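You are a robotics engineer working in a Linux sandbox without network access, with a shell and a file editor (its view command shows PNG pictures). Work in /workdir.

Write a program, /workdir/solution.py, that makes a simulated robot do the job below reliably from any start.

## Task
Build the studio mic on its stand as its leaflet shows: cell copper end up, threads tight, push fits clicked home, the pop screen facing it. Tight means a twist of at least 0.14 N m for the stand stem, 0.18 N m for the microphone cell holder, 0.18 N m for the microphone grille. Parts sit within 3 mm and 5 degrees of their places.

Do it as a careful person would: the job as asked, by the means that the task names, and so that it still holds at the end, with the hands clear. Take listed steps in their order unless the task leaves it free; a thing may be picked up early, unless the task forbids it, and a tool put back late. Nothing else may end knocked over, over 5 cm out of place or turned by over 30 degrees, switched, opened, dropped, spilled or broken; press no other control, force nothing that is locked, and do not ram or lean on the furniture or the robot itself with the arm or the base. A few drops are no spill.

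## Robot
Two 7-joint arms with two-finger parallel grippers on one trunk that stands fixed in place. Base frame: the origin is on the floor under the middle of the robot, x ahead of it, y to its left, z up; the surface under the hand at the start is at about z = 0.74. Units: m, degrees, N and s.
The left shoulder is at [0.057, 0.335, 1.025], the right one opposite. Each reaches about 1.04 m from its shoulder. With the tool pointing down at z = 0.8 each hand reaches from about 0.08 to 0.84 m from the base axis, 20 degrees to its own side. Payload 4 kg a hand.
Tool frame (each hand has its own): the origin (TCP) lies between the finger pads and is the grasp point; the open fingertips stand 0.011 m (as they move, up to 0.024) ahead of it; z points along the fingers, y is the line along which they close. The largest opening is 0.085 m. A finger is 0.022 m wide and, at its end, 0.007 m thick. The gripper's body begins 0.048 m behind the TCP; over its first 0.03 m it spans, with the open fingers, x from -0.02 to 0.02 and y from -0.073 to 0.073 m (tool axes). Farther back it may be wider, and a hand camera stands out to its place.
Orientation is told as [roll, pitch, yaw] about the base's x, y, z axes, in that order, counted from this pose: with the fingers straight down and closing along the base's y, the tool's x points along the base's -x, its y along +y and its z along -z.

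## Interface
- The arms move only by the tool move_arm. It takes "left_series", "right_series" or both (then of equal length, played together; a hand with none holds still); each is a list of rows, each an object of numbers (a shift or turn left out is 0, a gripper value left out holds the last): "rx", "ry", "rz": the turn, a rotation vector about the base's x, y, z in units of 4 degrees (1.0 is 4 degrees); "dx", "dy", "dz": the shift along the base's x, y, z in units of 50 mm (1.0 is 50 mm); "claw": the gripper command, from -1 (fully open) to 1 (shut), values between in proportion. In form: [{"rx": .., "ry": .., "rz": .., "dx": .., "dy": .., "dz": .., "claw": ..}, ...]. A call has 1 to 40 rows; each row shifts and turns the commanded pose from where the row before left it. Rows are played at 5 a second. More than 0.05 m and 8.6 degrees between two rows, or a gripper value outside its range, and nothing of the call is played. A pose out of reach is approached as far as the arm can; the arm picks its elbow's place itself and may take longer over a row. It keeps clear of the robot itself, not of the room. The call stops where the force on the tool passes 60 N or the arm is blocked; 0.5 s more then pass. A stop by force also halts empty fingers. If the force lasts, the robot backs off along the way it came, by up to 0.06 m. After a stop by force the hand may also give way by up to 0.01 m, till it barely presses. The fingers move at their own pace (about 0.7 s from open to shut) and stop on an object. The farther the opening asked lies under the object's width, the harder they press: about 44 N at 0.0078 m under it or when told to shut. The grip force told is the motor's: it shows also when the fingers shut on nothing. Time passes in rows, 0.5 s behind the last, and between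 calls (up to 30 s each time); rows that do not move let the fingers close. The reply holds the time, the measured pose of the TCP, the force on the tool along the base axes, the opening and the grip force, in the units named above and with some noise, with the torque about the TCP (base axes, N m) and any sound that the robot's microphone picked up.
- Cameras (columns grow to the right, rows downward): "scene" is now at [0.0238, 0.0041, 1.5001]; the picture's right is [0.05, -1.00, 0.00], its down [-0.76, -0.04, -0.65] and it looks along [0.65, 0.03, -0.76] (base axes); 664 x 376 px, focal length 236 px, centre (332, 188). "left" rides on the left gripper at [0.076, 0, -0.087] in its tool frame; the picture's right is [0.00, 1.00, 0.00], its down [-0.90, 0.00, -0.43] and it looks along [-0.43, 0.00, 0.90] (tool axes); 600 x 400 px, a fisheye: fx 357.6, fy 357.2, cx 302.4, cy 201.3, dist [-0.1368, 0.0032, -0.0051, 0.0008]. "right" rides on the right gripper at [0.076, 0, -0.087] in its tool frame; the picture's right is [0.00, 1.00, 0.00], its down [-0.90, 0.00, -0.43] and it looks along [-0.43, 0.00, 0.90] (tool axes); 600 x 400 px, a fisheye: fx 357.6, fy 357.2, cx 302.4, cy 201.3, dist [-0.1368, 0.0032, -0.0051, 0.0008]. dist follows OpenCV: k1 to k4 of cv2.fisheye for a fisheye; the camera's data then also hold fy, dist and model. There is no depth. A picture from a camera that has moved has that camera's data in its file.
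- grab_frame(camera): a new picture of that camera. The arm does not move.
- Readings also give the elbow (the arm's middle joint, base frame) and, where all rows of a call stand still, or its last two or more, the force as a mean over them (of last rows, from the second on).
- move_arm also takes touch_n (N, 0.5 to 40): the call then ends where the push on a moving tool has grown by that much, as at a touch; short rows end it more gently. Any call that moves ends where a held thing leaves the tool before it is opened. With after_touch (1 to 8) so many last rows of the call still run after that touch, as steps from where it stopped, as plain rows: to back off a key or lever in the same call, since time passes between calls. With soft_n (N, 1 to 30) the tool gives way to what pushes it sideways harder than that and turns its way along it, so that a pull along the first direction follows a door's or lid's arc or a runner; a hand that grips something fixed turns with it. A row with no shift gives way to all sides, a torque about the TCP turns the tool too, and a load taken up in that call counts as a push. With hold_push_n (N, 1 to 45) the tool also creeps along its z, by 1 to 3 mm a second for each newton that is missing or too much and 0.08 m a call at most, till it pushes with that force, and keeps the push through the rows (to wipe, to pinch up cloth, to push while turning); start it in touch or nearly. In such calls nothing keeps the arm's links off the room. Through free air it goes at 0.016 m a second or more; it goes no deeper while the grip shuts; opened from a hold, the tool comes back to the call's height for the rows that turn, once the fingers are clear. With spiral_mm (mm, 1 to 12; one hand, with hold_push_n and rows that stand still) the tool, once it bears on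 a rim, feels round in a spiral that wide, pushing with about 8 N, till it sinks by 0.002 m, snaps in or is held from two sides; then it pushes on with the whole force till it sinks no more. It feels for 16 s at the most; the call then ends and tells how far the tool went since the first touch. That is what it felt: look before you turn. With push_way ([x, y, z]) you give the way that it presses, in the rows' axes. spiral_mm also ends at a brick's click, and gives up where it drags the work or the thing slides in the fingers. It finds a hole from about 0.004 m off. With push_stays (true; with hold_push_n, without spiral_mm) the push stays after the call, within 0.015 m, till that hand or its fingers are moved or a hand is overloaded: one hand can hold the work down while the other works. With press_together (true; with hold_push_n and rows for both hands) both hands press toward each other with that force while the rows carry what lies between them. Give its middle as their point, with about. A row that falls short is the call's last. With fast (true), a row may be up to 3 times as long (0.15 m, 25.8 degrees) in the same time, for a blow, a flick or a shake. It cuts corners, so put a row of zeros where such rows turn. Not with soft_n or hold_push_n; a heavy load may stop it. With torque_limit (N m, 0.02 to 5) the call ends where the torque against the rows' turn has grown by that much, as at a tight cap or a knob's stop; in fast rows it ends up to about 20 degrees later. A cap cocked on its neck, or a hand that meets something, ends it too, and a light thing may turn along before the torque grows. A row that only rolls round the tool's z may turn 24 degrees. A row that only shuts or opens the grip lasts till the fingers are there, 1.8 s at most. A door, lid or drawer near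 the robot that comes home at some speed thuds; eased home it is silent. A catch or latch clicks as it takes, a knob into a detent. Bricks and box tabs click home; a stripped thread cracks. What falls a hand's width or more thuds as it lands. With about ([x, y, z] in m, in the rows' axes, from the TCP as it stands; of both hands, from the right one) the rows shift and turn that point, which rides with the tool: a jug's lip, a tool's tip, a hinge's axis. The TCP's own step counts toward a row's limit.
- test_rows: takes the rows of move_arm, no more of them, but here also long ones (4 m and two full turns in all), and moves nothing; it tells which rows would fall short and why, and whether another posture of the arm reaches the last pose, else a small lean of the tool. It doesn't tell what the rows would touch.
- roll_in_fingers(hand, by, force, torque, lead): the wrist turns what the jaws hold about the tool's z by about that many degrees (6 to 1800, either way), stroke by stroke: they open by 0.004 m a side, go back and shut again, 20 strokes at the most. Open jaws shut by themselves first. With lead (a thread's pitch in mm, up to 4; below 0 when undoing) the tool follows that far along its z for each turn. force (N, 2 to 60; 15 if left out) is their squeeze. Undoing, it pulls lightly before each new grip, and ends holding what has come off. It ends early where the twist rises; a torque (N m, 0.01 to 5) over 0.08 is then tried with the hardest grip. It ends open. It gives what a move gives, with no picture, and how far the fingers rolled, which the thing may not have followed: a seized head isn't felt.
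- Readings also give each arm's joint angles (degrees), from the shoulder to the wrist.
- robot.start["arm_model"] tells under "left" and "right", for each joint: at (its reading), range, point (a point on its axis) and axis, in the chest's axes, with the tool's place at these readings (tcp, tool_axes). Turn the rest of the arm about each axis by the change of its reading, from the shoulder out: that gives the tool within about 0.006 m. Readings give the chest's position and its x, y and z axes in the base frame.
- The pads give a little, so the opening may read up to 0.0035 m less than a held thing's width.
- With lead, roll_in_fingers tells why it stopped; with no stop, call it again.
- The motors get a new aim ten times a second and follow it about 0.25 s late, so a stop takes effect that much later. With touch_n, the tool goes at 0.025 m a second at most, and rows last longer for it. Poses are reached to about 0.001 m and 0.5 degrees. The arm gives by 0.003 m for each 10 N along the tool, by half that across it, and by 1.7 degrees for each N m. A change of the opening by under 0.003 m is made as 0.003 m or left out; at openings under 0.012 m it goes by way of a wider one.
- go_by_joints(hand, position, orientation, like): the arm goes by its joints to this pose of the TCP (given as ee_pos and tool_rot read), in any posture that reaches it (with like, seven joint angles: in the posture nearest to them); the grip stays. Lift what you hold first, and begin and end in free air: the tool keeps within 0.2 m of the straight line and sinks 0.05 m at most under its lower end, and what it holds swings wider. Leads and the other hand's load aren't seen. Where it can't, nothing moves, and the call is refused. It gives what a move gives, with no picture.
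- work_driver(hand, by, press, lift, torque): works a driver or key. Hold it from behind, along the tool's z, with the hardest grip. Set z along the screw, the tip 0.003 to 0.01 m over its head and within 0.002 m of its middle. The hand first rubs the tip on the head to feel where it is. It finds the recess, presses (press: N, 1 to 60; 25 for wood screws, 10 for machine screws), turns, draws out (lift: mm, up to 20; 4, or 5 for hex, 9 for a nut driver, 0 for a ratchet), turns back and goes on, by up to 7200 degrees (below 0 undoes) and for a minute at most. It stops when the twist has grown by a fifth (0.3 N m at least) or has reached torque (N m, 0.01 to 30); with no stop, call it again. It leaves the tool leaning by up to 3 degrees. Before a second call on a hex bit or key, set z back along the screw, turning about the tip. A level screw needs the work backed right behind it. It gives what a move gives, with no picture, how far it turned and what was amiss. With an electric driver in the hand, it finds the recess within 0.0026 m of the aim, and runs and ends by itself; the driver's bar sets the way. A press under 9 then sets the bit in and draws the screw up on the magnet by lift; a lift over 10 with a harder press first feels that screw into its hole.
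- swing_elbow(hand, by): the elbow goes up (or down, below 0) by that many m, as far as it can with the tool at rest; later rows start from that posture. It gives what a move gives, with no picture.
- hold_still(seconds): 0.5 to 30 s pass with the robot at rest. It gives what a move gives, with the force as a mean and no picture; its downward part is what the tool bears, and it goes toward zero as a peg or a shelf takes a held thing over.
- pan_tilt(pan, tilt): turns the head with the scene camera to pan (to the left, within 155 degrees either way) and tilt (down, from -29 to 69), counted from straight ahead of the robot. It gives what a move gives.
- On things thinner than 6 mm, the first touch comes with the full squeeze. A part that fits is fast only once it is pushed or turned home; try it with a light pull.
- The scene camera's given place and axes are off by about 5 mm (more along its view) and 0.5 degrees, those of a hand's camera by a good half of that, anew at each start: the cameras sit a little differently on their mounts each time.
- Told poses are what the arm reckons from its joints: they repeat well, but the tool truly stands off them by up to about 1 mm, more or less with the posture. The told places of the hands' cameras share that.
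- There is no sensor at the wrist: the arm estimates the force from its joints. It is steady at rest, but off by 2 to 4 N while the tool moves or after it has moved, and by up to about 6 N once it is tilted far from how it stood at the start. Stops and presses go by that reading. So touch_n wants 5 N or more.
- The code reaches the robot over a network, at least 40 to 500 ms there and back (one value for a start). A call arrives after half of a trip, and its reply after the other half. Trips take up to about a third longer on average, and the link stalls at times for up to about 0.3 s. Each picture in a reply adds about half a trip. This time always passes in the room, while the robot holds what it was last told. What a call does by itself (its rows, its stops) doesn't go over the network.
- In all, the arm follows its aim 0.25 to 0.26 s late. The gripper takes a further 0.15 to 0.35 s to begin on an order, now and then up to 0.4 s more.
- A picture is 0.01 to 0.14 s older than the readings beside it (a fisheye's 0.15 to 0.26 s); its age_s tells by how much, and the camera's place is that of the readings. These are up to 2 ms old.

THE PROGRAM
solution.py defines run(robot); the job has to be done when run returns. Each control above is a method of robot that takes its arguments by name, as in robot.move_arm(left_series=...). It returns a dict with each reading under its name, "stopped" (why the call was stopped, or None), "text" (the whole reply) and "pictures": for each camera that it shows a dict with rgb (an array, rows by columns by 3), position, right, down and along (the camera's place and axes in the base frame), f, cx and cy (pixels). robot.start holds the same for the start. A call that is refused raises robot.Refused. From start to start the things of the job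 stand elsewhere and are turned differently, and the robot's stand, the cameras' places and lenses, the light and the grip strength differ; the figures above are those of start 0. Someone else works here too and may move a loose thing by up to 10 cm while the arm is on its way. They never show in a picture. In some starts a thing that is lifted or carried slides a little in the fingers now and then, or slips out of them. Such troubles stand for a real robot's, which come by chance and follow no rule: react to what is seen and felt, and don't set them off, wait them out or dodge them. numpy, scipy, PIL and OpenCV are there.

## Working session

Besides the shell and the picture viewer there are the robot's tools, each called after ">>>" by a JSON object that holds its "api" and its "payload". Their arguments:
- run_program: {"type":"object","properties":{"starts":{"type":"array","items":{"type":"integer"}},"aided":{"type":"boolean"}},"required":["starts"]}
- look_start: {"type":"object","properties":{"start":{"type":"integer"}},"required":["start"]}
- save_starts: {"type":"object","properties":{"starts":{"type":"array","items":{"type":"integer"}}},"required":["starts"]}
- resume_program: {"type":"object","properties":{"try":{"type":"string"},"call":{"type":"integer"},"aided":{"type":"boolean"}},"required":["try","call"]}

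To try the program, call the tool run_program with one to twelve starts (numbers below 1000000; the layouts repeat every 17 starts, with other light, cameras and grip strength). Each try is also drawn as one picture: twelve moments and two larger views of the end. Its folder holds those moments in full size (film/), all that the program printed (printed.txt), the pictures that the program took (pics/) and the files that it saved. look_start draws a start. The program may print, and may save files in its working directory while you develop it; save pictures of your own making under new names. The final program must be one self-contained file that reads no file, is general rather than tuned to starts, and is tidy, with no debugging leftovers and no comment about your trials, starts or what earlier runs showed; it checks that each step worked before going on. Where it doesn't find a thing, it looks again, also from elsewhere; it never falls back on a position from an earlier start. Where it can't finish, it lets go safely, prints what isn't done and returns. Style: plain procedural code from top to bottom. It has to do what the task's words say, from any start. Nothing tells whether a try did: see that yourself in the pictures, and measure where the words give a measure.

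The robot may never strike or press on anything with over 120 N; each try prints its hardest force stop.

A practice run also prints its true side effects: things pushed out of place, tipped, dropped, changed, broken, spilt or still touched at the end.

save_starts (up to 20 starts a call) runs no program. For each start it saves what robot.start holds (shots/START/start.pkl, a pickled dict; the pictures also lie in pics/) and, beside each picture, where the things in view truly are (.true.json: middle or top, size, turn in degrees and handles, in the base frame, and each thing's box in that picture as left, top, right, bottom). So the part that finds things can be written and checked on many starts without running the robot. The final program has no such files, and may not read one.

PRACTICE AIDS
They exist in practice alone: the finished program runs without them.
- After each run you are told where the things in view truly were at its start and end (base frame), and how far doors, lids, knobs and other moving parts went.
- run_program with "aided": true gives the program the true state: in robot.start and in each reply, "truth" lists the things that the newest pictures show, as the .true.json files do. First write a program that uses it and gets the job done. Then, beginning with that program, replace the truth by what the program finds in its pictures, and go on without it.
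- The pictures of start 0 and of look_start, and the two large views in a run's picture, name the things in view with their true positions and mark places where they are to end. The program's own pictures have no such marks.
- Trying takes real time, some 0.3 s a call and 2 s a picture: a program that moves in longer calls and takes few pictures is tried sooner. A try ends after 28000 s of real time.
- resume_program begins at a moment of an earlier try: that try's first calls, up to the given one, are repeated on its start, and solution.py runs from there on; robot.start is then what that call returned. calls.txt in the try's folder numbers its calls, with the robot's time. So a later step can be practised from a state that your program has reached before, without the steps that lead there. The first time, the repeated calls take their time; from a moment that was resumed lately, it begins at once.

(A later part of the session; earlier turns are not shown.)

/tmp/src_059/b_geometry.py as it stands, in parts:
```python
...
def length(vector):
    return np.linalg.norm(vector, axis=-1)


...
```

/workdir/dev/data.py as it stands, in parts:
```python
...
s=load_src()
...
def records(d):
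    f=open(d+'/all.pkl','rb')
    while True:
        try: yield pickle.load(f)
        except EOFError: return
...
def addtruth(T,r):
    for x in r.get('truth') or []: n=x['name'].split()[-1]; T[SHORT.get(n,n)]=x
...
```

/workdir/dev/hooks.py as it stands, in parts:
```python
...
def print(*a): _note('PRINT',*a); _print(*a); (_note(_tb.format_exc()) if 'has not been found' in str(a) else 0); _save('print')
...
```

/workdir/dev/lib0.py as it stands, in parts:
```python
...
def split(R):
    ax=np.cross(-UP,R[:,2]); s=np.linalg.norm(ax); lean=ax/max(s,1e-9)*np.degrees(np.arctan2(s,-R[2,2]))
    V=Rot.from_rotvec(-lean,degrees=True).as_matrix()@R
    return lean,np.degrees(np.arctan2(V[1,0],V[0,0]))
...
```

```bash
cd /workdir && cat > pre.sh <<'E'
#!/bin/sh
# pre.sh run regex n : the log lines before a printed trouble
grep -B${3:-6} -E "^# PRINT .*$2" /workdir/runs/$1/log.txt | grep -vE 'hold_still|grab_frame' | sed 's/ ey[-0-9.]*//; s/: the force on the tool.*//; s/ Mz[-0-9.]*//; s/ move_arm//' | cut -c1-${4:-170}
E
chmod +x pre.sh; ./pre.sh 059_start113 'fell short' 7 230; ./pre.sh 052_start99 'fell short' 3 230; grep -B9 'sinks 7.9' runs/059_start113/notes.txt | cut -c1-100; cat > dev/moved.py <<'E'
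"""things that moved while not near a hand"""
import sys; sys.path.insert(0,'dev')
from data import *
for d in sorted(glob.glob('runs/%s*'%sys.argv[1])):
    T={}; now={}; o=[]; held=None
    takes=[(int(l.split()[0]),l.split()[3]) for l in open(d+'/notes.txt') if l.split()[2:3]==['take']]
    for n,name,kw,r,p in records(d):
        old=dict(T); addtruth(T,r); cur=[t for k,t in takes if k<n][-2:]
        for k in T:
            if k in old and k in s.RINGS and s.length(np.array(T[k]['centre'])-old[k]['centre'])>.004 and k not in cur and s.length((np.array(T[k]['centre'])-T['base']['centre'])[:2])>.005: o.append('%d %s %.0f'%(n,k,s.length(np.array(T[k]['centre'])-old[k]['centre'])*1e3))
    print(d[-3:],o[:8])
E
python3 dev/moved.py 059; python3 - <<'E'
import sys,re; sys.path.insert(0,'dev')
from data import *
for d,name in (('107','spacer'),('110','capsule'),('104','holder')):
    d='runs/059_start'+d; n0=[int(l.split()[0]) for l in open(d+'/notes.txt') if 'PRINT '+name in l][0]; T={}; last=None
    for n,nm,kw,r,p in records(d):
        addtruth(T,r)
        if n0-14<n<n0+25 and T[name]['centre']!=last: last=T[name]['centre']; print(n-n0,last,end=' ')
    print()
E
```

```text
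350 758.7 left=1 p[0.6064,-0.0086,0.8416] r[0.0,-0.2,148.1] q[25,57,-17,54,15,71,-8] F[-0.5,-0.4,-1.0] w0.0416 | 
351 759.8 left=1 p[0.6067,-0.0087,0.8388] r[-0.1,-0.1,148.1] q[25,58,-17,54,15,70,-8] F[-0.5,-0.1,-0.6] w0.0416 | 
352 760.8 left=1 p[0.6069,-0.0088,0.8361] r[-0.1,-0.1,148.1] q[25,58,-17,54,15,70,-8] F[-0.4,0.2,-0.4] w0.0416 | 
353 762.8 left=10 touch_n=5 p[0.6081,-0.0093,0.8286] r[0.0,0.0,148.1] q[25,58,-17,54,15,69,-8] F[3.5,-2.1,-0.9] w0.0416 | stopped in row 6 (left hand)
354 764.8 left=9 touch_n=7 p[0.6081,-0.0093,0.8286] r[0.0,0.0,148.0] q[25,58,-17,54,15,69,-8] F[1.7,-1.0,1.3] w0.0416 | stopped in row 6 (left hand)
355 765.9 left=1 p[0.6067,-0.0083,0.8289] r[0.0,-0.2,148.1] q[25,58,-17,55,15,69,-8] F[2.5,-2.4,-9.4] w0.0416 | 
356 767.0 left=1 p[0.608,-0.0085,0.8415] r[0.0,-0.1,148.1] q[25,57,-17,54,15,71,-7] F[-1.1,0.1,-1.5] w0.0416 | 
# PRINT holder: the left hand fell short of its aim
609 1079.9 left=10 touch_n=7 p[0.6041,0.0187,0.8293] r[-0.1,0.1,164.9] q[30,54,1,61,-1,65,-14] F[2.4,-4.3,2.3] w0.0415 | stopped in row 5 (left hand)
610 1080.7 left=1 p[0.6018,0.0197,0.8306] r[-0.2,-0.4,164.9] q[30,54,1,61,-1,66,-14] F[-0.5,-3.7,-0.9] w0.0415 | 
611 1081.6 left=1 p[0.6035,0.0186,0.8412] r[-0.2,-0.1,164.9] q[30,54,1,60,-1,67,-14] F[-0.5,-4.0,1.2] w0.0415 | 
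# PRINT holder: the left hand fell short of its aim
572 1275 put (True,) 0.7447
572 1275 take preamp left [0.0, -0.0, -20.0] c2.2
579 1285  confirm preamp True 0.66 [-1.4,-0.3,-0.5] tilt0.0
602 1321  hold preamp True 0.74 [-1.3,1.0,35.6] [-1.9,-0.2,-0.7] tilt0.0
602 1321  confirm sleeve True 0.59 [-1.9,0.1,-0.0] tilt180.0
602 1321 lineup preamp relerr [-0.0,0.1] crown-whole [-0.0,-0.0]
607 1328 in preamp [-0.3,0.0,60.0]
611 1333  hold preamp True 0.71 [-0.9,1.1,35.6] [-1.1,-0.1,1.4] tilt0.0
615 1343 put () 0.7419
615 1343 PRINT the preamp sinks 7.9 mm into the sleeve
102 []
104 []
105 []
107 []
110 []
113 []
-13 [0.449, 0.09, 0.744] -3 [0.399, 0.122, 0.744] 
-13 [0.62, -0.109, 0.751] -6 [0.582, -0.175, 0.751] 
-13 [0.397, -0.125, 0.77] -2 [0.357, -0.085, 0.77] 
```

```bash
cd /workdir && wc -l src/*.py && grep -n "def feel_in" -A70 src/*.py | cut -d: -f2- | cut -c1-140
```

```text
  100 src/a_head.py
   86 src/b_geometry.py
   71 src/c_motion.py
  257 src/d_vision.py
  299 src/e_find.py
  211 src/f_plan.py
  263 src/g_handle.py
  414 src/h_job.py
 1701 total
42:def feel_in(top, deep_enough, lowest, spread=0.7 * MM):
src/h_job.py-43-    """Lowers the held part from over a point, trying places round it till its foot gets deep enough."""
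src/h_job.py-44-    hand = HELD['hand']
src/h_job.py-45-    places = [towards(angle) * ring * spread
src/h_job.py-46-              for ring, count in enumerate((1, 6, 9)) for angle in range(0, 360, 360 // count)]

src/h_job.py-48-        nudge(hand, top + UP * gap - held_now()['foot'])


src/h_job.py-51-            nudge(hand, top + place + UP * gap - held_now()['foot'])

src/h_job.py-53-            touch(hand, held_now()['foot'][2] - lowest, force)

src/h_job.py-55-                return
src/h_job.py-56-        top = top * FLAT + held_now()['foot'] * UP
src/h_job.py-57-        rise(hand, 8 * MM)
src/h_job.py-58-    raise RuntimeError(f'the {HELD["name"]} does not go on')
src/h_job.py-59-
src/h_job.py-60-

src/h_job.py-62-    part, top = PARTS[name], line_up(name, 'base')
src/h_job.py-63-    seat = point_on(THINGS['base'], part['seat'])[2]
src/h_job.py-64-    NOW['loose'] |= 'clicks' in part
src/h_job.py-65-    feel_in(top, seat + part['proud'] * MM, seat + (2 if name == 'liner' else -4) * MM)
src/h_job.py-66-
src/h_job.py-67-

src/h_job.py-69-    off = THINGS[name]['foot'] - point_on(THINGS['base'], PARTS[name]['seat'])
2]) < 5 * MM and off[2] < (PARTS[name]['proud'] + 0.5) * MM
src/h_job.py-71-
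src/h_job.py-72-

src/h_job.py-74-    """Lifts a hand clear of the stand and of a part on it; the arm stops once where the fingers come free."""
src/h_job.py-75-    height = max(top_of(thing), top_of(THINGS['base'])) + gap


src/h_job.py-78-            rise(hand, height - pose_now(hand)[2])
src/h_job.py-79-
src/h_job.py-80-

src/h_job.py-82-    """Lets go of the held part where it is and takes the fingers up clear of it."""
src/h_job.py-83-    hand, thing = HELD['hand'], held_now()
src/h_job.py-84-    THINGS[HELD['name']] = dict(thing, axis=UP)
src/h_job.py-85-    let_go()
src/h_job.py-86-    rise_over(hand, thing)
src/h_job.py-87-
src/h_job.py-88-

src/h_job.py-90-    """Turns a threaded part on till its twist is reached, and reached again at once."""

src/h_job.py-92-        take(name, grip_from_above(name))
src/h_job.py-93-        touch(HELD['hand'], 0.02, 20)
src/h_job.py-94-        ease_off(HELD['hand'])

src/h_job.py-96-        call('roll_in_fingers', hand=HELD['hand'], by=1800, force=20, torque=PARTS[name]['twist'], lead=1.25)

src/h_job.py-98-            return
src/h_job.py-99-    leave_on_stand()
src/h_job.py-100-    raise RuntimeError(f'the {name} does not come tight')
src/h_job.py-101-
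src/h_job.py-102-

src/h_job.py-104-    """Sets the fingertips on a part on the stand; gives the hand and how far the part is above its seat."""
src/h_job.py-105-    part, base = PARTS[name], THINGS['base']
src/h_job.py-106-    home = make_thing(name, point_on(base, part['seat']))
src/h_job.py-107-    opening, tip = part['feel'] * MM, fingertip(part['feel'] * MM) + 1.8 * MM
src/h_job.py-108-    now = THINGS.get(name, make_thing(name, base['foot'] * FLAT + UP * top_of(base)))
src/h_job.py-109-    start = base['foot'] * FLAT + UP * (max(top_of(now), top_of(base)) + 34 * MM)
 length(pose_now(hand)[:3] - start))
3] - start) > 4 * MM:
src/h_job.py-112-        hand = go_over(start, SIDE, 0.06)
```

```bash
cd /workdir && cat src/a_head.py src/b_geometry.py src/c_motion.py
```

```text
"""Builds the studio microphone on its stand, part by part in the order of its leaflet.

Every part is a stack of rings round one axis. The hand cameras find these shapes on the table, a
hand stands the part up and takes it from above, lines it up with the stand in one picture and
sets it on by touch. Lengths are in metres and angles in degrees, but in the tables, which are in mm.
"""
import itertools
import re

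import cv2
import numpy as np
from scipy import ndimage
from scipy.spatial.transform import Rotation

MM = 1e-3
UP = np.array([0.0, 0.0, 1.0])
FLAT = np.array([1.0, 1.0, 0.0])
TABLE = 0.74

SIDE = {'left': 1, 'right': -1}
SHOULDER = {hand: np.array([0.06, 0.33 * side, 1.025]) for hand, side in SIDE.items()}
UPPER_ARM, FOREARM, WRIST = 0.4208, 0.3143, 0.3096

NOW = {}      # the robot and its newest readings
THINGS = {}   # name: where its foot is, the way its axis points, and its rings
MOUNT = {}    # camera: how far it sits off its given place (mm) and axes (degrees)

# Rings from the foot up: from, to, radius, bore (below 0: open at the bottom only), colour.
RINGS = {
    'base': ((0, 15, 62, 0, 'dark'), (15, 18, 58, 0, 'dark'), (18, 28, 3.7, 0, 'metal')),
    'pin': ((6, 13, 2.8, 0, 'metal'),),
    'stem': ((0, 22, 13, -4, 'dark'), (22, 48, 3.7, 0, 'metal')),
    'spacer': ((0, 8, 15, 4.5, 'gold'),),
    'damper': ((0, 8, 19, 4.5, 'orange'),),
    'holder': ((0, 18, 21, -3.5, 'metal'), (18, 24, 18.3, 0, 'metal'), (24, 60, 10.3, 7.5, 'dark')),
    'cell': ((0, 33, 7, 0, 'dark'), (33, 48, 7, 0, 'copper'), (48, 49, 6.5, 0, 'metal')),
    'sleeve': ((0, 66, 21, 18.6, 'blue'),),
    'preamp': ((0, 5.5, 18, 0, 'metal'), (5.5, 11.5, 21, 0, 'metal'), (11.5, 29, 16.4, 0, 'metal'),
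               (29, 30.5, 14, 0, 'green'), (30.5, 37, 2.6, 0, 'gold')),
    'capsule': ((0, 9, 12.2, -2.8, 'metal'), (9, 22, 12.4, 0, 'gold')),
    'ring': ((0, 8, 21.5, 17, 'red'),),
    'liner': ((0, 29, 16, -13, 'yellow'),),
    'grille': ((0, 9, 21, -16.5, 'metal'), (9, 47, 21, 0, 'metal')),
    'screen': ((0, 20, 9, 0, 'dark'), (20, 130, 4, 0, 'metal')),
    'disc': ((-2.8, 2.8, 37.5, 0, 'dark'),),
    'fallen disc': ((-2.8, 2.8, 37, 0, 'dark'),),
}

BEVEL = 0.2

# The colour that gives a thing away, and the slopes of its axis at which it can rest.
LOOKS = {
    'base': ('dark', (90,)), 'damper': ('orange', (90, 0)), 'ring': ('red', (90, 0)),
    'preamp': ('green', (90, 28, -14, -62)), 'sleeve': ('blue', (90, 0)), 'liner': ('yellow', (90, 0, -90)),
    'disc': ('dark', (0,)), 'holder': ('dark', (90, 0, -14, -90)), 'stem': ('dark', (90, 0)), 'spacer': ('gold', (90,)),
    'capsule': ('gold', (90, 0, -90)), 'grille': ('metal', (90, 0, -90)), 'cell': ('dark', (90, 0, -90)),
    'fallen disc': ('dark', (90, 72, 50, 25, 0)),
}

# Logarithms of red over green and of blue over green, with the table's colour taken for white.
HUES = {'gold': (0.14, -0.7), 'yellow': (0.01, -0.38), 'orange': (0.57, -0.58), 'copper': (0.32, -0.33),
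        'red': (0.62, 0.03), 'blue': (-0.43, 0.65), 'green': (-0.66, -0.22)}
CUES = [*range(8), 'dark', 'metal', 'table', *HUES]
SURE, PLAIN = 0.55, 0.62                   # likeness from which a thing counts as seen, and as plain to see
STANDING = (5, 5, 0.01, 0.01, 0.01, 10)    # play of a thing on the table, in mm and degrees
LOOSE = (5, 5, 5, 8, 8, 8)                 # the same for a thing that may lean on another

# In the leaflet's order. seat: its foot above the table when home; hold: the fingertips above
# its foot; proud: how far above the seat it may stop when set on; feel: the opening at which
# the fingertips bear on its top; twist: N m for a thread.
PARTS = {
    'stem': dict(seat=18, hold=4, proud=7, feel=0, twist=0.25),
    'spacer': dict(seat=40, hold=2, proud=4, feel=16),
    'damper': dict(seat=48, hold=2, proud=4, feel=16),
    'holder': dict(seat=56, hold=3, proud=7, feel=13, twist=0.3),
    'cell': dict(seat=81, hold=38, proud=10, feel=0),
    'sleeve': dict(seat=74, hold=40, proud=3.7, feel=32, clicks=True),
    'preamp': dict(seat=134.5, hold=13, proud=3.5, feel=16, clicks=True),
    'capsule': dict(seat=165, hold=8, proud=3.5, feel=0, clicks=True),
    'ring': dict(seat=146, hold=1.5, proud=19, feel=37),
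    'liner': dict(seat=164, hold=16, proud=4, feel=0),
    'grille': dict(seat=154, hold=12, proud=5.5, feel=13, twist=0.28),
    'screen': dict(seat=18, hold=2),
}
TRIES = 10
PLATE = 18 * MM
PIN_CIRCLE = 46 * MM
DISC_HEIGHT = 169 * MM

WORK_AREA = ((0.26, 0.92), (-0.42, 0.46))
MAP_CORNER, MAP_CELL, MAP_SHAPE = np.array([0.26, -0.62]), 2.5 * MM, (300, 500)
MARGINS = (15 * MM, 7.5 * MM, 2.5 * MM)
PARK = {'left': np.array([0.33, 0.31, 1.08, 0, 0, -40]), 'right': np.array([0.33, -0.44, 1.08, 0, 0, 20])}
# For the left hand, and mirrored for the right one: x, y, lean and bearing.
VIEWPOINTS = ((0.46, 0.06, 0, -90), (0.64, 0.14, 0, -100), (0.7, 0.28, 15, -10), (0.62, 0.14, 0, 70),
              (0.47, 0.27, 0, 110))
QUARTER_TURNS = np.outer([90, -90, 60, -60], [0, 0, 0, 0, 0, 1])
BUILT = []    # the parts that are home
ROOM = {}     # heights and bulky things, on the map's cells
HELD = {}     # the hand, the name, and the thing in the tool frame


# ---------------------------------------------------------------- geometry

def length(vector):
    return np.linalg.norm(vector, axis=-1)


def unit(vector):
    return vector / np.maximum(length(vector), 1e-12)[..., None]


def wrap(angle):
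    return (angle + 180) % 360 - 180


def bearing(vector):
    return np.degrees(np.arctan2(vector[..., 1], vector[..., 0]))


def towards(angle):
    """The level unit vector with this bearing."""
    angle = np.radians(angle)
    return np.stack([np.cos(angle), np.sin(angle), 0 * angle], axis=-1)


def turned(rotation_vector):
    return Rotation.from_rotvec(rotation_vector, degrees=True).as_matrix()


def angle_between(a, b):
    return np.degrees(np.arccos(np.clip(a @ b, -1, 1)))


def tool_axes(pose):
    """A pose is x, y, z, the lean about x and y, and the bearing of the hand's camera side."""
    return turned(pose[..., 3:] * FLAT) @ turned(pose[..., 3:] * UP) * [1, -1, -1]


def make_pose(position, axes):
    lean = unit(np.cross(-UP, axes[:, 2])) * angle_between(-UP, axes[:, 2])
    return np.r_[position, lean[:2], bearing(turned(-lean) @ axes[:, 0])]


def unwound(hand, pose, roll=None):
    """The same pose, its bearing counted in the turn in which the wrist reaches it, or has this roll."""
    near = bearing(pose[:3] - SHOULDER[hand]) - (arm_posture(hand, pose[None])[2][2, 0] if roll is None else roll)
    return np.r_[pose[:5], near + wrap(pose[5] - near)]


def shifted(pose, shift):
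    return pose + np.r_[shift, 0, 0, 0]


def arm_posture(hand, poses):
    """Wrist, elbow and the three wrist angles at these poses, with the elbow as high as it goes."""
    axes = tool_axes(poses)
    wrist = poses[:, :3] - axes[:, :, 2] * WRIST - SHOULDER[hand]
    span, along = length(wrist)[:, None], unit(wrist)
    above = unit(UP - along * along[:, 2:])
    ahead = (UPPER_ARM ** 2 - FOREARM ** 2 + span ** 2) / (2 * span)
    elbow = along * ahead + above * np.sqrt(np.maximum(UPPER_ARM ** 2 - ahead ** 2, 0))
    forearm, hinge = unit(wrist - elbow), np.cross(above, along)
    local = np.stack([np.cross(hinge, forearm), hinge, forearm], axis=1) @ axes
    angles = np.degrees([np.arctan2(local[:, 1, 2], local[:, 0, 2]),
                         np.arccos(np.clip(local[:, 2, 2], -1, 1)),
                         np.arctan2(-local[:, 2, 1], local[:, 2, 0])])
    return wrist + SHOULDER[hand], elbow + SHOULDER[hand], angles


def fingertip(opening):
    """How far the fingertips stand ahead of the TCP."""
    return (23.5 - 12.5 * (max(opening - 0.02, 0) / 0.065) ** 2.2) * MM


def hand_boxes(opening):
    """Boxes in the tool frame, as ranges of x, y and z, that enclose the hand."""
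    gap, end = opening / 2 / MM, fingertip(opening) / MM
    wide = 61 + 0.3 * gap
    boxes = [((-half, half), (side * gap, side * (gap + thick)), (end - back - 19, end - back))
             for half, thick, back in ((11, 8, 0), (11, 15, 19), (18, 32, 38)) for side in (1, -1)]
    boxes += [((-20, 20), (side * 12, side * wide), (-95, end - 57)) for side in (1, -1)]
    boxes += [((-20, 20), (-12, 12), (-78, -48)), ((-54, 38), (-38, 38), (-125, -78)),
              ((62, 100), (-15, 15), (-112, -80)), ((38, 80), (-46, 46), (-168, -132)),
              ((-42, 42), (-42, 42), (-350, -125))]
    return np.array(boxes) * MM


# ---------------------------------------------------------------- moving the hands

def call(control, **arguments):
    """Runs one of the robot's controls and keeps its readings."""
    try:
        NOW.update(getattr(NOW['robot'], control)(**arguments))
    except NOW['robot'].Refused as refusal:
        raise RuntimeError(f'{control} was refused: {refusal}') from None
    for sound in re.findall(r'\b(?:snap|pop)\b', ' '.join(re.findall('heard:.*', NOW['text']))):
        NOW['loose'] = sound == 'pop'
    if HELD and 'left the tool' in NOW['text']:
        HELD.clear()
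        raise RuntimeError('it slipped out of the fingers')


def pose_now(hand):
    axes = Rotation.from_euler('xyz', NOW[hand + '_tool_rot'], degrees=True).as_matrix() * [-1, 1, -1]
    return unwound(hand, make_pose(NOW[hand + '_ee_pos'], axes), SIDE[hand] * NOW[hand + '_joint angles'][6])


def opening_now(hand):
    return NOW[hand + '_gripper_width']


def play(hand, poses, **options):
    """Plays the steps between these poses; tells whether the call was stopped."""
    axes = tool_axes(poses)
    turns = Rotation.from_matrix(axes[1:] @ axes[:-1].transpose(0, 2, 1)).as_rotvec(degrees=True)
    steps = np.c_[np.diff(poses[:, :3], axis=0) / 0.05, turns / 4]
    rows = [dict(zip(('dx', 'dy', 'dz', 'rx', 'ry', 'rz'), step)) for step in steps.tolist()]
    call('move_arm', **{hand + '_series': rows}, **options)
    return bool(NOW['stopped'])


def set_opening(hand, opening):
    call('move_arm', **{hand + '_series': [{'claw': float(np.clip(1 - opening / 0.0425, -1, 1))}]})


def keep_elbow_up(hand):
    """The elbow strays sideways while the wrist turns, and would meet what stands beside the table."""
    stray = np.array(NOW[hand + '_elbow']) - arm_posture(hand, pose_now(hand)[None])[1][0]
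    if length(stray) > 0.06 or stray[1] > 0.008 and NOW[hand + '_elbow'][1] > ROOM['wall'] - 0.15:
        call('swing_elbow', hand=hand, by=0.1)


def go_untwisted(hand, pose):
    """Goes by the joints to a pose near the shoulder, unwinding the first and third joint on the way."""
    call('go_by_joints', hand=hand, position=pose[:3].tolist(), orientation=[0, 0, float(wrap(pose[5] - 180))],
         like=[0, 0, 0, 100, 0, 80, float(NOW[hand + '_joint angles'][6])])
    if NOW['stopped']:
        raise RuntimeError(f'the {hand} arm was stopped: {NOW["stopped"]}')


def move(hand, goal):
    """Goes straight to a pose through free air, in pieces short enough to watch the elbow."""
    change = goal - pose_now(hand)
    pieces = max(length(change[:3]) / 0.5, length(change[3:5]) / 14, abs(change[5]) / 48, 0.1)
    if arm_posture(hand, np.linspace(goal - change, goal, 8))[1][:, 1].max() > ROOM['wall'] - 0.115:
        pieces *= 2.5
    for left in range(int(np.ceil(pieces)), 0, -1):
        start = pose_now(hand)
        change = (goal - start) / left
        rows = max(length(change[:3]) / 0.035, (length(change[3:5]) + abs(change[5])) / 8.2, 1)
        if play(hand, np.linspace(start, start + change, int(np.ceil(rows)) + 1)):
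            raise RuntimeError(f'the {hand} arm was stopped: {NOW["stopped"]}')
        keep_elbow_up(hand)
    miss = goal - pose_now(hand)
    if length(miss[:3]) > 6 * MM or length(miss[3:]) > 3:
        raise RuntimeError(f'the {hand} hand fell short of its aim')
```

```bash
cd /workdir && cat src/h_job.py
```

```text
# ---------------------------------------------------------------- setting parts on the stand

def top_of(thing, beyond=0.0):
    """The height of a standing thing's top, leaving out what is within so many mm of its axis."""
    return point_on(thing, max(ring[1] for ring in thing['rings'] if ring[2] > beyond))[2]


def go_over(point, hands, opening, held=None):
    """Takes one of these hands to a point, fingers down and with room to roll; gives that hand."""
    options = [dict(hand=hand, pose=np.r_[point, 0, 0, bearing(point - SHOULDER[hand]) + roll], opening=opening,
                    rise=MM, cost=abs(roll) / 60 + 5 * length(pose_now(hand)[:3] - point))
               for hand in hands for roll in range(-150, 151, 15)]
    best = easiest(options, (), held)
    if not best:
        raise RuntimeError('no hand gets over the place')
    travel(best['hand'], best['pose'])
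    return best['hand']


def line_up(name, target):
    """Fetches a part and holds it over a standing thing; gives the middle of that thing's top."""
    for tries_left in (3, 2, 1, 0):
        fetch(name)
        hand, held = HELD['hand'], HELD['thing']
        go_over(THINGS[target]['foot'] * FLAT + UP * (top_of(THINGS[target]) + 38 * MM + held['foot'][2]),
                [hand], opening_now(hand), held)
        view = look(hand)
        if check_hold(view) or not tries_left:
            if not confirm(target, [view], [held_now()]):
                raise RuntimeError(f'the {target} is not where it was')
            check_table(view)
            whole = THINGS[target]
            upper = [ring for ring in whole['rings'] if point_on(whole, ring[1] + 62)[2] > top_of(whole)]
            crown = dict(whole, rings=upper)
            fit([crown], [view], (1, 1, 0.1, 0.02, 0.02, 1), (3, 2, 1.5), others=[held_now()])
            return crown['foot'] * FLAT + UP * top_of(crown)
        put_down()


def feel_in(top, deep_enough, lowest, spread=0.7 * MM):
    """Lowers the held part from over a point, trying places round it till its foot gets deep enough."""
    hand = HELD['hand']
    places = [towards(angle) * ring * spread
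              for ring, count in enumerate((1, 6, 9)) for angle in range(0, 360, 360 // count)]
    for gap in (16 * MM, 9 * MM):
        nudge(hand, top + UP * gap - held_now()['foot'])
    for place in places:
        for gap in (5 * MM, 2.5 * MM):
            nudge(hand, top + place + UP * gap - held_now()['foot'])
        for force in (5, 7):
            touch(hand, held_now()['foot'][2] - lowest, force)
            if held_now()['foot'][2] < deep_enough:
                return
        top = top * FLAT + held_now()['foot'] * UP
        rise(hand, 8 * MM)
    raise RuntimeError(f'the {HELD["name"]} does not go on')


def set_on(name):
    part, top = PARTS[name], line_up(name, 'base')
    seat = point_on(THINGS['base'], part['seat'])[2]
    NOW['loose'] |= 'clicks' in part
    feel_in(top, seat + part['proud'] * MM, seat + (2 if name == 'liner' else -4) * MM)


def is_set_on(name):
    off = THINGS[name]['foot'] - point_on(THINGS['base'], PARTS[name]['seat'])
    return length(off[:2]) < 5 * MM and off[2] < (PARTS[name]['proud'] + 0.5) * MM


def rise_over(hand, thing, gap=34 * MM):
    """Lifts a hand clear of the stand and of a part on it; the arm stops once where the fingers come free."""
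    height = max(top_of(thing), top_of(THINGS['base'])) + gap
    for _ in range(2):
        if abs(height - pose_now(hand)[2]) > 3 * MM:
            rise(hand, height - pose_now(hand)[2])


def leave_on_stand():
    """Lets go of the held part where it is and takes the fingers up clear of it."""
    hand, thing = HELD['hand'], held_now()
    THINGS[HELD['name']] = dict(thing, axis=UP)
    let_go()
    rise_over(hand, thing)


def screw_tight(name):
    """Turns a threaded part on till its twist is reached, and reached again at once."""
    if not HELD:
        take(name, grip_from_above(name))
        touch(HELD['hand'], 0.02, 20)
        ease_off(HELD['hand'])
    for _ in range(5):
        call('roll_in_fingers', hand=HELD['hand'], by=1800, force=20, torque=PARTS[name]['twist'], lead=1.25)
        if 'rose to the torque' in NOW['text'] and NOW['fingers rolled'] < 45:
            return
    leave_on_stand()
    raise RuntimeError(f'the {name} does not come tight')


def feel_top(name):
    """Sets the fingertips on a part on the stand; gives the hand and how far the part is above its seat."""
    part, base = PARTS[name], THINGS['base']
    home = make_thing(name, point_on(base, part['seat']))
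    opening, tip = part['feel'] * MM, fingertip(part['feel'] * MM) + 1.8 * MM
    now = THINGS.get(name, make_thing(name, base['foot'] * FLAT + UP * top_of(base)))
    start = base['foot'] * FLAT + UP * (max(top_of(now), top_of(base)) + 34 * MM)
    hand = min(SIDE, key=lambda hand: length(pose_now(hand)[:3] - start))
    if length(pose_now(hand)[:3] - start) > 4 * MM:
        hand = go_over(start, SIDE, 0.06)
        steer(hand, np.r_[start, 0, 0, pose_now(hand)[5]])
    set_opening(hand, opening)
    for _ in range(2):
        touch(hand, pose_now(hand)[2] - tip - top_of(home, part['feel'] / 2) + 8.5 * MM)
    proud = pose_now(hand)[2] - tip - top_of(home, part['feel'] / 2)
    THINGS.pop(name, None)
    if proud < -5.6 * MM:
        raise RuntimeError(f'the {name} is neither to be seen nor on the stand')
    THINGS[name] = dict(now, foot=home['foot'] + UP * proud)
    return hand, proud


def press_home(hand):
    """Pushes harder and harder, till the loose push fit clicks."""
    for force in (14, 18, 24, 30, 35, 40):
        if NOW['loose']:
            touch(hand, 0.05, force)
    if NOW['loose']:
        rise(hand, -4 * MM)
        touch(hand, 0.05, 40)


def wring_down(hand, depth):
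    """A tight part cocks under a straight push, so it is turned as well, the way that tightens the threads."""
    touch(hand, depth, 25)
    play(hand, np.linspace(pose_now(hand), pose_now(hand) - [0, 0, 0, 0, 0, 30], 16), hold_push_n=20)


def try_sleeve():
    """The sleeve's ends look alike, but the preamp's catch lies less deep in the upper one."""
    for _ in range(4):
        if THINGS['sleeve'].get('right way up'):
            return
        grip_from_above('sleeve')
        if max(length((THINGS['sleeve']['foot'] - at) * FLAT) for at in SHOULDER.values()) > 0.665:
            shift_part('sleeve')
        rim = line_up('preamp', 'sleeve')
        feel_in(rim, rim[2] - 3 * MM, rim[2] - 11 * MM)
        in_sleeve = held_now()['foot'][2]
        rise(HELD['hand'], 0.04)
        depth = RINGS['sleeve'][0][1] - (in_sleeve - put_down()) / MM
        print(f'the preamp sinks {depth:.1f} mm into the sleeve')
        if 3.4 < depth < 5.35:
            THINGS['sleeve']['right way up'] = True
        elif 5.35 <= depth < 7:
            THINGS['sleeve'].update(foot=rim, axis=-UP)
    if not THINGS['sleeve'].get('right way up'):
        raise RuntimeError("the sleeve's upper end was not found")


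def build(name):
    """Puts a part on the stand, fastens it, and feels that it is home."""
    part = PARTS[name]
    if name not in THINGS:
        rise(feel_top(name)[0], 0.04)
    if not is_set_on(name):
        if name == 'sleeve':
            try_sleeve()
        set_on(name)
    if 'twist' in part:
        screw_tight(name)
    if HELD:
        leave_on_stand()
    hand, proud = feel_top(name)
    for _ in range(3):
        if NOW['loose']:
            press_home(hand)
        elif proud < 1.5 * MM:
            break
        elif name == 'liner':
            touch(hand, proud + 0.015, 7)
        else:
            wring_down(hand, proud + 0.015)
        rise_over(hand, THINGS[name])
        hand, proud = feel_top(name)
    rise_over(hand, THINGS[name], 45 * MM)
    if proud > 1.5 * MM or NOW['loose']:
        raise RuntimeError(f'the {name} is not home')
    del THINGS[name]
    rings = [(low + part['seat'], high + part['seat'], *rest) for low, high, *rest in RINGS[name]]
    THINGS['base']['rings'] = RINGS['base'] = sorted([*RINGS['base'], *rings], key=lambda ring: ring[1])


# ---------------------------------------------------------------- the base and the pop screen

def distance_to_line(points, start, end):
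    way = (end - start) * FLAT
    share = np.clip(((points - start) * way).sum(-1) / (length(way) ** 2 + 1e-12), 0, 1)
    return length((points - start - way * share[..., None]) * FLAT)


def parts_in_way(start, end):
    return [name for name in PARTS if name in THINGS and name != 'screen' and length(end - start) > MM
            and distance_to_line(solid_points(THINGS[name], 12), start, end).min() < 70 * MM]


def working_place():
    """The nearest place for the base at which both hands reach the stand and have room to roll."""
    start, cells = THINGS['base']['foot'], map_cells()[::3, ::3]
    low, tall = (cells[ROOM['heights'][::3, ::3] > height] for height in (0.015, 0.08))
    pin = NOW['pin']['foot'] - start
    best, lowest_cost = start, np.inf
    for shift in [np.zeros(3), *sorted(box_points([(-0.25, 0.15), (-0.2, 0.2), (0, 0)], 0.012), key=length)]:
        spot, spare = start + shift, 0.012 * shift.any()
        reaches = [spot - SHOULDER['right'], spot - SHOULDER['left'], spot + pin - SHOULDER['left']]
        if (length(shift) < lowest_cost and length(np.array(reaches) * FLAT).max() < 0.655 - spare and spot[0] > 0.4
                and length((spot - THINGS['disc']['foot']) * FLAT) > 0.14 + spare and length(tall - spot).min() > 0.13
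                and (not spare or distance_to_line(low, start + unit(shift) * 0.01, spot).min() > 64 * MM)):
            cost = length(shift) + 0.04 * len(parts_in_way(start, spot))
            if cost < lowest_cost:
                best, lowest_cost = spot, cost
    return best


def slide_base(shift):
    """Drags the base along the table by its stud."""
    grip = easiest(grips('base', THINGS['base'], {0: 0, 12: 1, -12: 1}), ['base'],
                   suits=lambda grip: ends_clear(grip, shift, 'base'))
    if not grip:
        raise RuntimeError('no hand gets at the base')
    take('base', grip)
    hand, start = grip['hand'], pose_now(grip['hand'])
    THINGS['base'] = held_now()
    HELD.clear()
    creep(hand, shifted(start, shift), 35)
    set_opening(hand, grip['opening'] + 20 * MM)
    for thing in (THINGS['base'], NOW['pin']):
        thing['foot'] = thing['foot'] + (pose_now(hand) - start)[:3] * FLAT
    rise(hand, 0.08)
    if not confirm('base', [look(hand)]):
        raise RuntimeError('the base did not follow the hand')


def place_base():
    """Brings the base to its working place, once the parts in its way are set aside."""
    for _ in range(3):
        start, end = THINGS['base']['foot'], working_place()
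        ROOM['kept'] = distance_to_line(map_cells(), start, end) < 64 * MM
        if length(end - start) < MM:
            return
        for name in parts_in_way(start, end):
            shift_part(name)
        slide_base(end - start)


def pin_bearing():
    return bearing(NOW['pin']['foot'] - THINGS['base']['foot'])


def screen_pose(held, foot, side):
    """The pose of a hand that holds the pop screen upright on this foot, with one side (0 or 180) to the stand."""
    across = unit(np.cross(held['axis'], held['face']))
    axes = turned(UP * (pin_bearing() + side)) @ [np.cross(across, held['axis']), across, held['axis']]
    return make_pose(foot - axes @ held['foot'], axes)


def beside_pin(hand, held):
    """The best way for this hand to hold the pop screen just outside the pin, or None."""
    options = []
    for side in (0, 180):
        pose = screen_pose(held, NOW['pin']['foot'] + UP * 25 * MM, side)
        if strain(hand, pose[None])[0] < 1:
            options += [dict(hand=hand, pose=shifted(pose, towards(pin_bearing() + turn) * gap), side=side,
                             opening=8 * MM, rise=MM, cost=abs(turn) / 60 - 50 * gap)
                        for turn in (0, 40, -40, 70, -70) for gap in (0.04, 0.02, 0.003)]
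    return easiest(options, ['screen', 'disc'], held)


def take_screen():
    """Pinches the disc from above; fingers that close askew turn the pop screen on its foot."""
    for _ in range(3):
        if THINGS['screen']['axis'][2] < 0.9:
            shift_part('screen')
    screen, options = THINGS['screen'], []
    for hand, side, askew, lean, spare in itertools.product(
            SIDE, (90, -90), (0, 20, -20, 35, -35, 45, -45), (0, 10, -10, 20, -20), (26, 14)):
        heading = bearing(screen['face']) + side + askew
        pose = np.r_[screen['foot'] + UP * (DISC_HEIGHT + 14 * MM), towards(heading - 90)[:2] * lean, heading]
        options.append(dict(hand=hand, pose=pose, by='disc', width=6 * MM, opening=(spare + 0.6 * abs(askew)) * MM,
                            held=dict(in_tool(screen, pose), face=np.array([0.0, 1.0, 0.0])),
                            cost=abs(askew) / 15 + abs(lean) / 10 - spare / 3, rise=0.055))
    grip = easiest(options, ['screen', 'disc'], suits=lambda grip: beside_pin(grip['hand'], grip['held']))
    if not grip or screen['axis'][2] < 0.9:
        raise RuntimeError('no hand gets at the pop screen')
    take('screen', grip)
    HELD['thing']['face'] = grip['held']['face']


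def set_screen_on(hand):
    """Carries the pop screen to the base, sees how it hangs and where the pin is, and lowers it onto the pin."""
    beside = beside_pin(hand, HELD['thing'])
    if not beside:
        raise RuntimeError('the pin is out of reach')
    travel(hand, beside['pose'])
    view, before = look(hand), held_now()
    screen = scan(scan(before, [view], 20 * FLAT), [view], 3 * FLAT)
    pads = before['foot'] + before['axis'] * length(HELD['thing']['foot'])
    screen['axis'] = unit(pads - screen['foot'])
    fit([screen], [view], (3, 3, 1, 0.5, 0.5, 1))
    HELD['thing'] = in_tool(screen, pose_now(hand))
    pin = confirm('base', [view], [screen]) and find_pin([view], pin_bearing(), 28)
    if not pin:
        raise RuntimeError('the pin is not where it was')
    NOW.update(pin=pin, loose=True)
    top = point_on(pin, RINGS['pin'][0][1])
    move(hand, unwound(hand, screen_pose(HELD['thing'], top + UP * 16 * MM, beside['side'])))
    feel_in(top, top[2] - 7 * MM, pin['foot'][2] - 10 * MM, 1.3 * MM)


def fit_screen():
    """Pushes the pop screen onto the base's pin, its disc facing the microphone."""
    on_pin = length(THINGS['screen']['foot'] - NOW['pin']['foot']) < 11 * MM
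    take_screen()
    hand = HELD['hand']
    if not on_pin:
        lift_out()
        set_screen_on(hand)
    askew = wrap(2 * (pin_bearing() - bearing(held_now()['face']))) / 2
    if abs(askew) > 2:
        pose = pose_now(hand)
        move(hand, unwound(hand, make_pose(pose[:3], turned(UP * askew) @ tool_axes(pose))))
    press_home(hand)
    if NOW['loose']:
        rise(hand, 0.04)
        raise RuntimeError('the pop screen did not click')
    ease_off(hand)
    THINGS.update(screen=held_now(), disc=disc_of(held_now()))
    let_go(8 * MM)
    rise(hand, 0.06)
    NOW['haven'].pop(hand)
    if not confirm('disc', [look(hand)]):
        raise RuntimeError('the pop screen is not to be seen on its pin')


# ---------------------------------------------------------------- the job

def begin(robot):
    NOW.update(robot.start, robot=robot, chance=np.random.default_rng(0), whim=0.0, loose=False, pin=None, haven={})
    MOUNT.update({hand: np.zeros(6) for hand in SIDE})
    ROOM.update(heights=np.zeros(MAP_SHAPE, np.float32), bulky=np.zeros(MAP_SHAPE, bool),
                kept=np.zeros(MAP_SHAPE, bool), wall=0.7)
    NOW['first views'] = [make_view(hand, robot.start['pictures'][hand]) for hand in SIDE]


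def look_round():
    """Parks both hands and makes the first survey."""
    for hand in ('right', 'left'):
        aside = np.array([0.4, 0.29 * SIDE[hand], 1.09])
        roll = np.clip(SIDE[hand] * NOW[hand + '_joint angles'][6], -160, 160)
        go_untwisted(hand, np.r_[aside, 0, 0, bearing(aside - SHOULDER[hand]) - roll])
        move(hand, PARK[hand])
    survey(NOW['first views'])


def recover():
    """Backs out of a step that went wrong, and finds everything anew."""
    NOW['whim'] += 0.4
    for hand in SIDE:
        if HELD.get('hand') != hand and NOW[hand + '_grip_force'] > 1:
            set_opening(hand, opening_now(hand) + 10 * MM)
        if hand in NOW['haven']:
            ease_off(hand)
            move(hand, NOW['haven'].pop(hand))
    if THINGS:
        try:
            if HELD:
                put_down(HELD['thing']['axis'][2] < -0.45)
        finally:
            survey()


def persist(name):
    """Does one step, with some more tries where it goes wrong; tells whether it is done."""
    step = {'survey': look_round, 'base': place_base, 'screen': fit_screen}.get(name, lambda: build(name))
    NOW['whim'] = 0.0
    for attempt in range(TRIES):
        try:
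            if attempt:
                recover()
            step()
            return True
        except (RuntimeError, ValueError) as trouble:
            print(f'{name}: {trouble}')
        except KeyError as missing:
            print(f'{name}: the {missing} has not been found')
    return False


def run(robot):
    begin(robot)
    try:
        for name in ['survey', 'base', *PARTS]:
            if not persist(name):
                recover()
                break
            BUILT.extend({name} & PARTS.keys())
        for hand in SIDE:
            travel(hand, PARK[hand])
    except (RuntimeError, ValueError, KeyError) as trouble:
        print(f'the hands could not be parked: {trouble}')
    missing = [name for name in PARTS if name not in BUILT]
    print('not fitted: ' + ', '.join(missing) if missing else 'the microphone is built')
```

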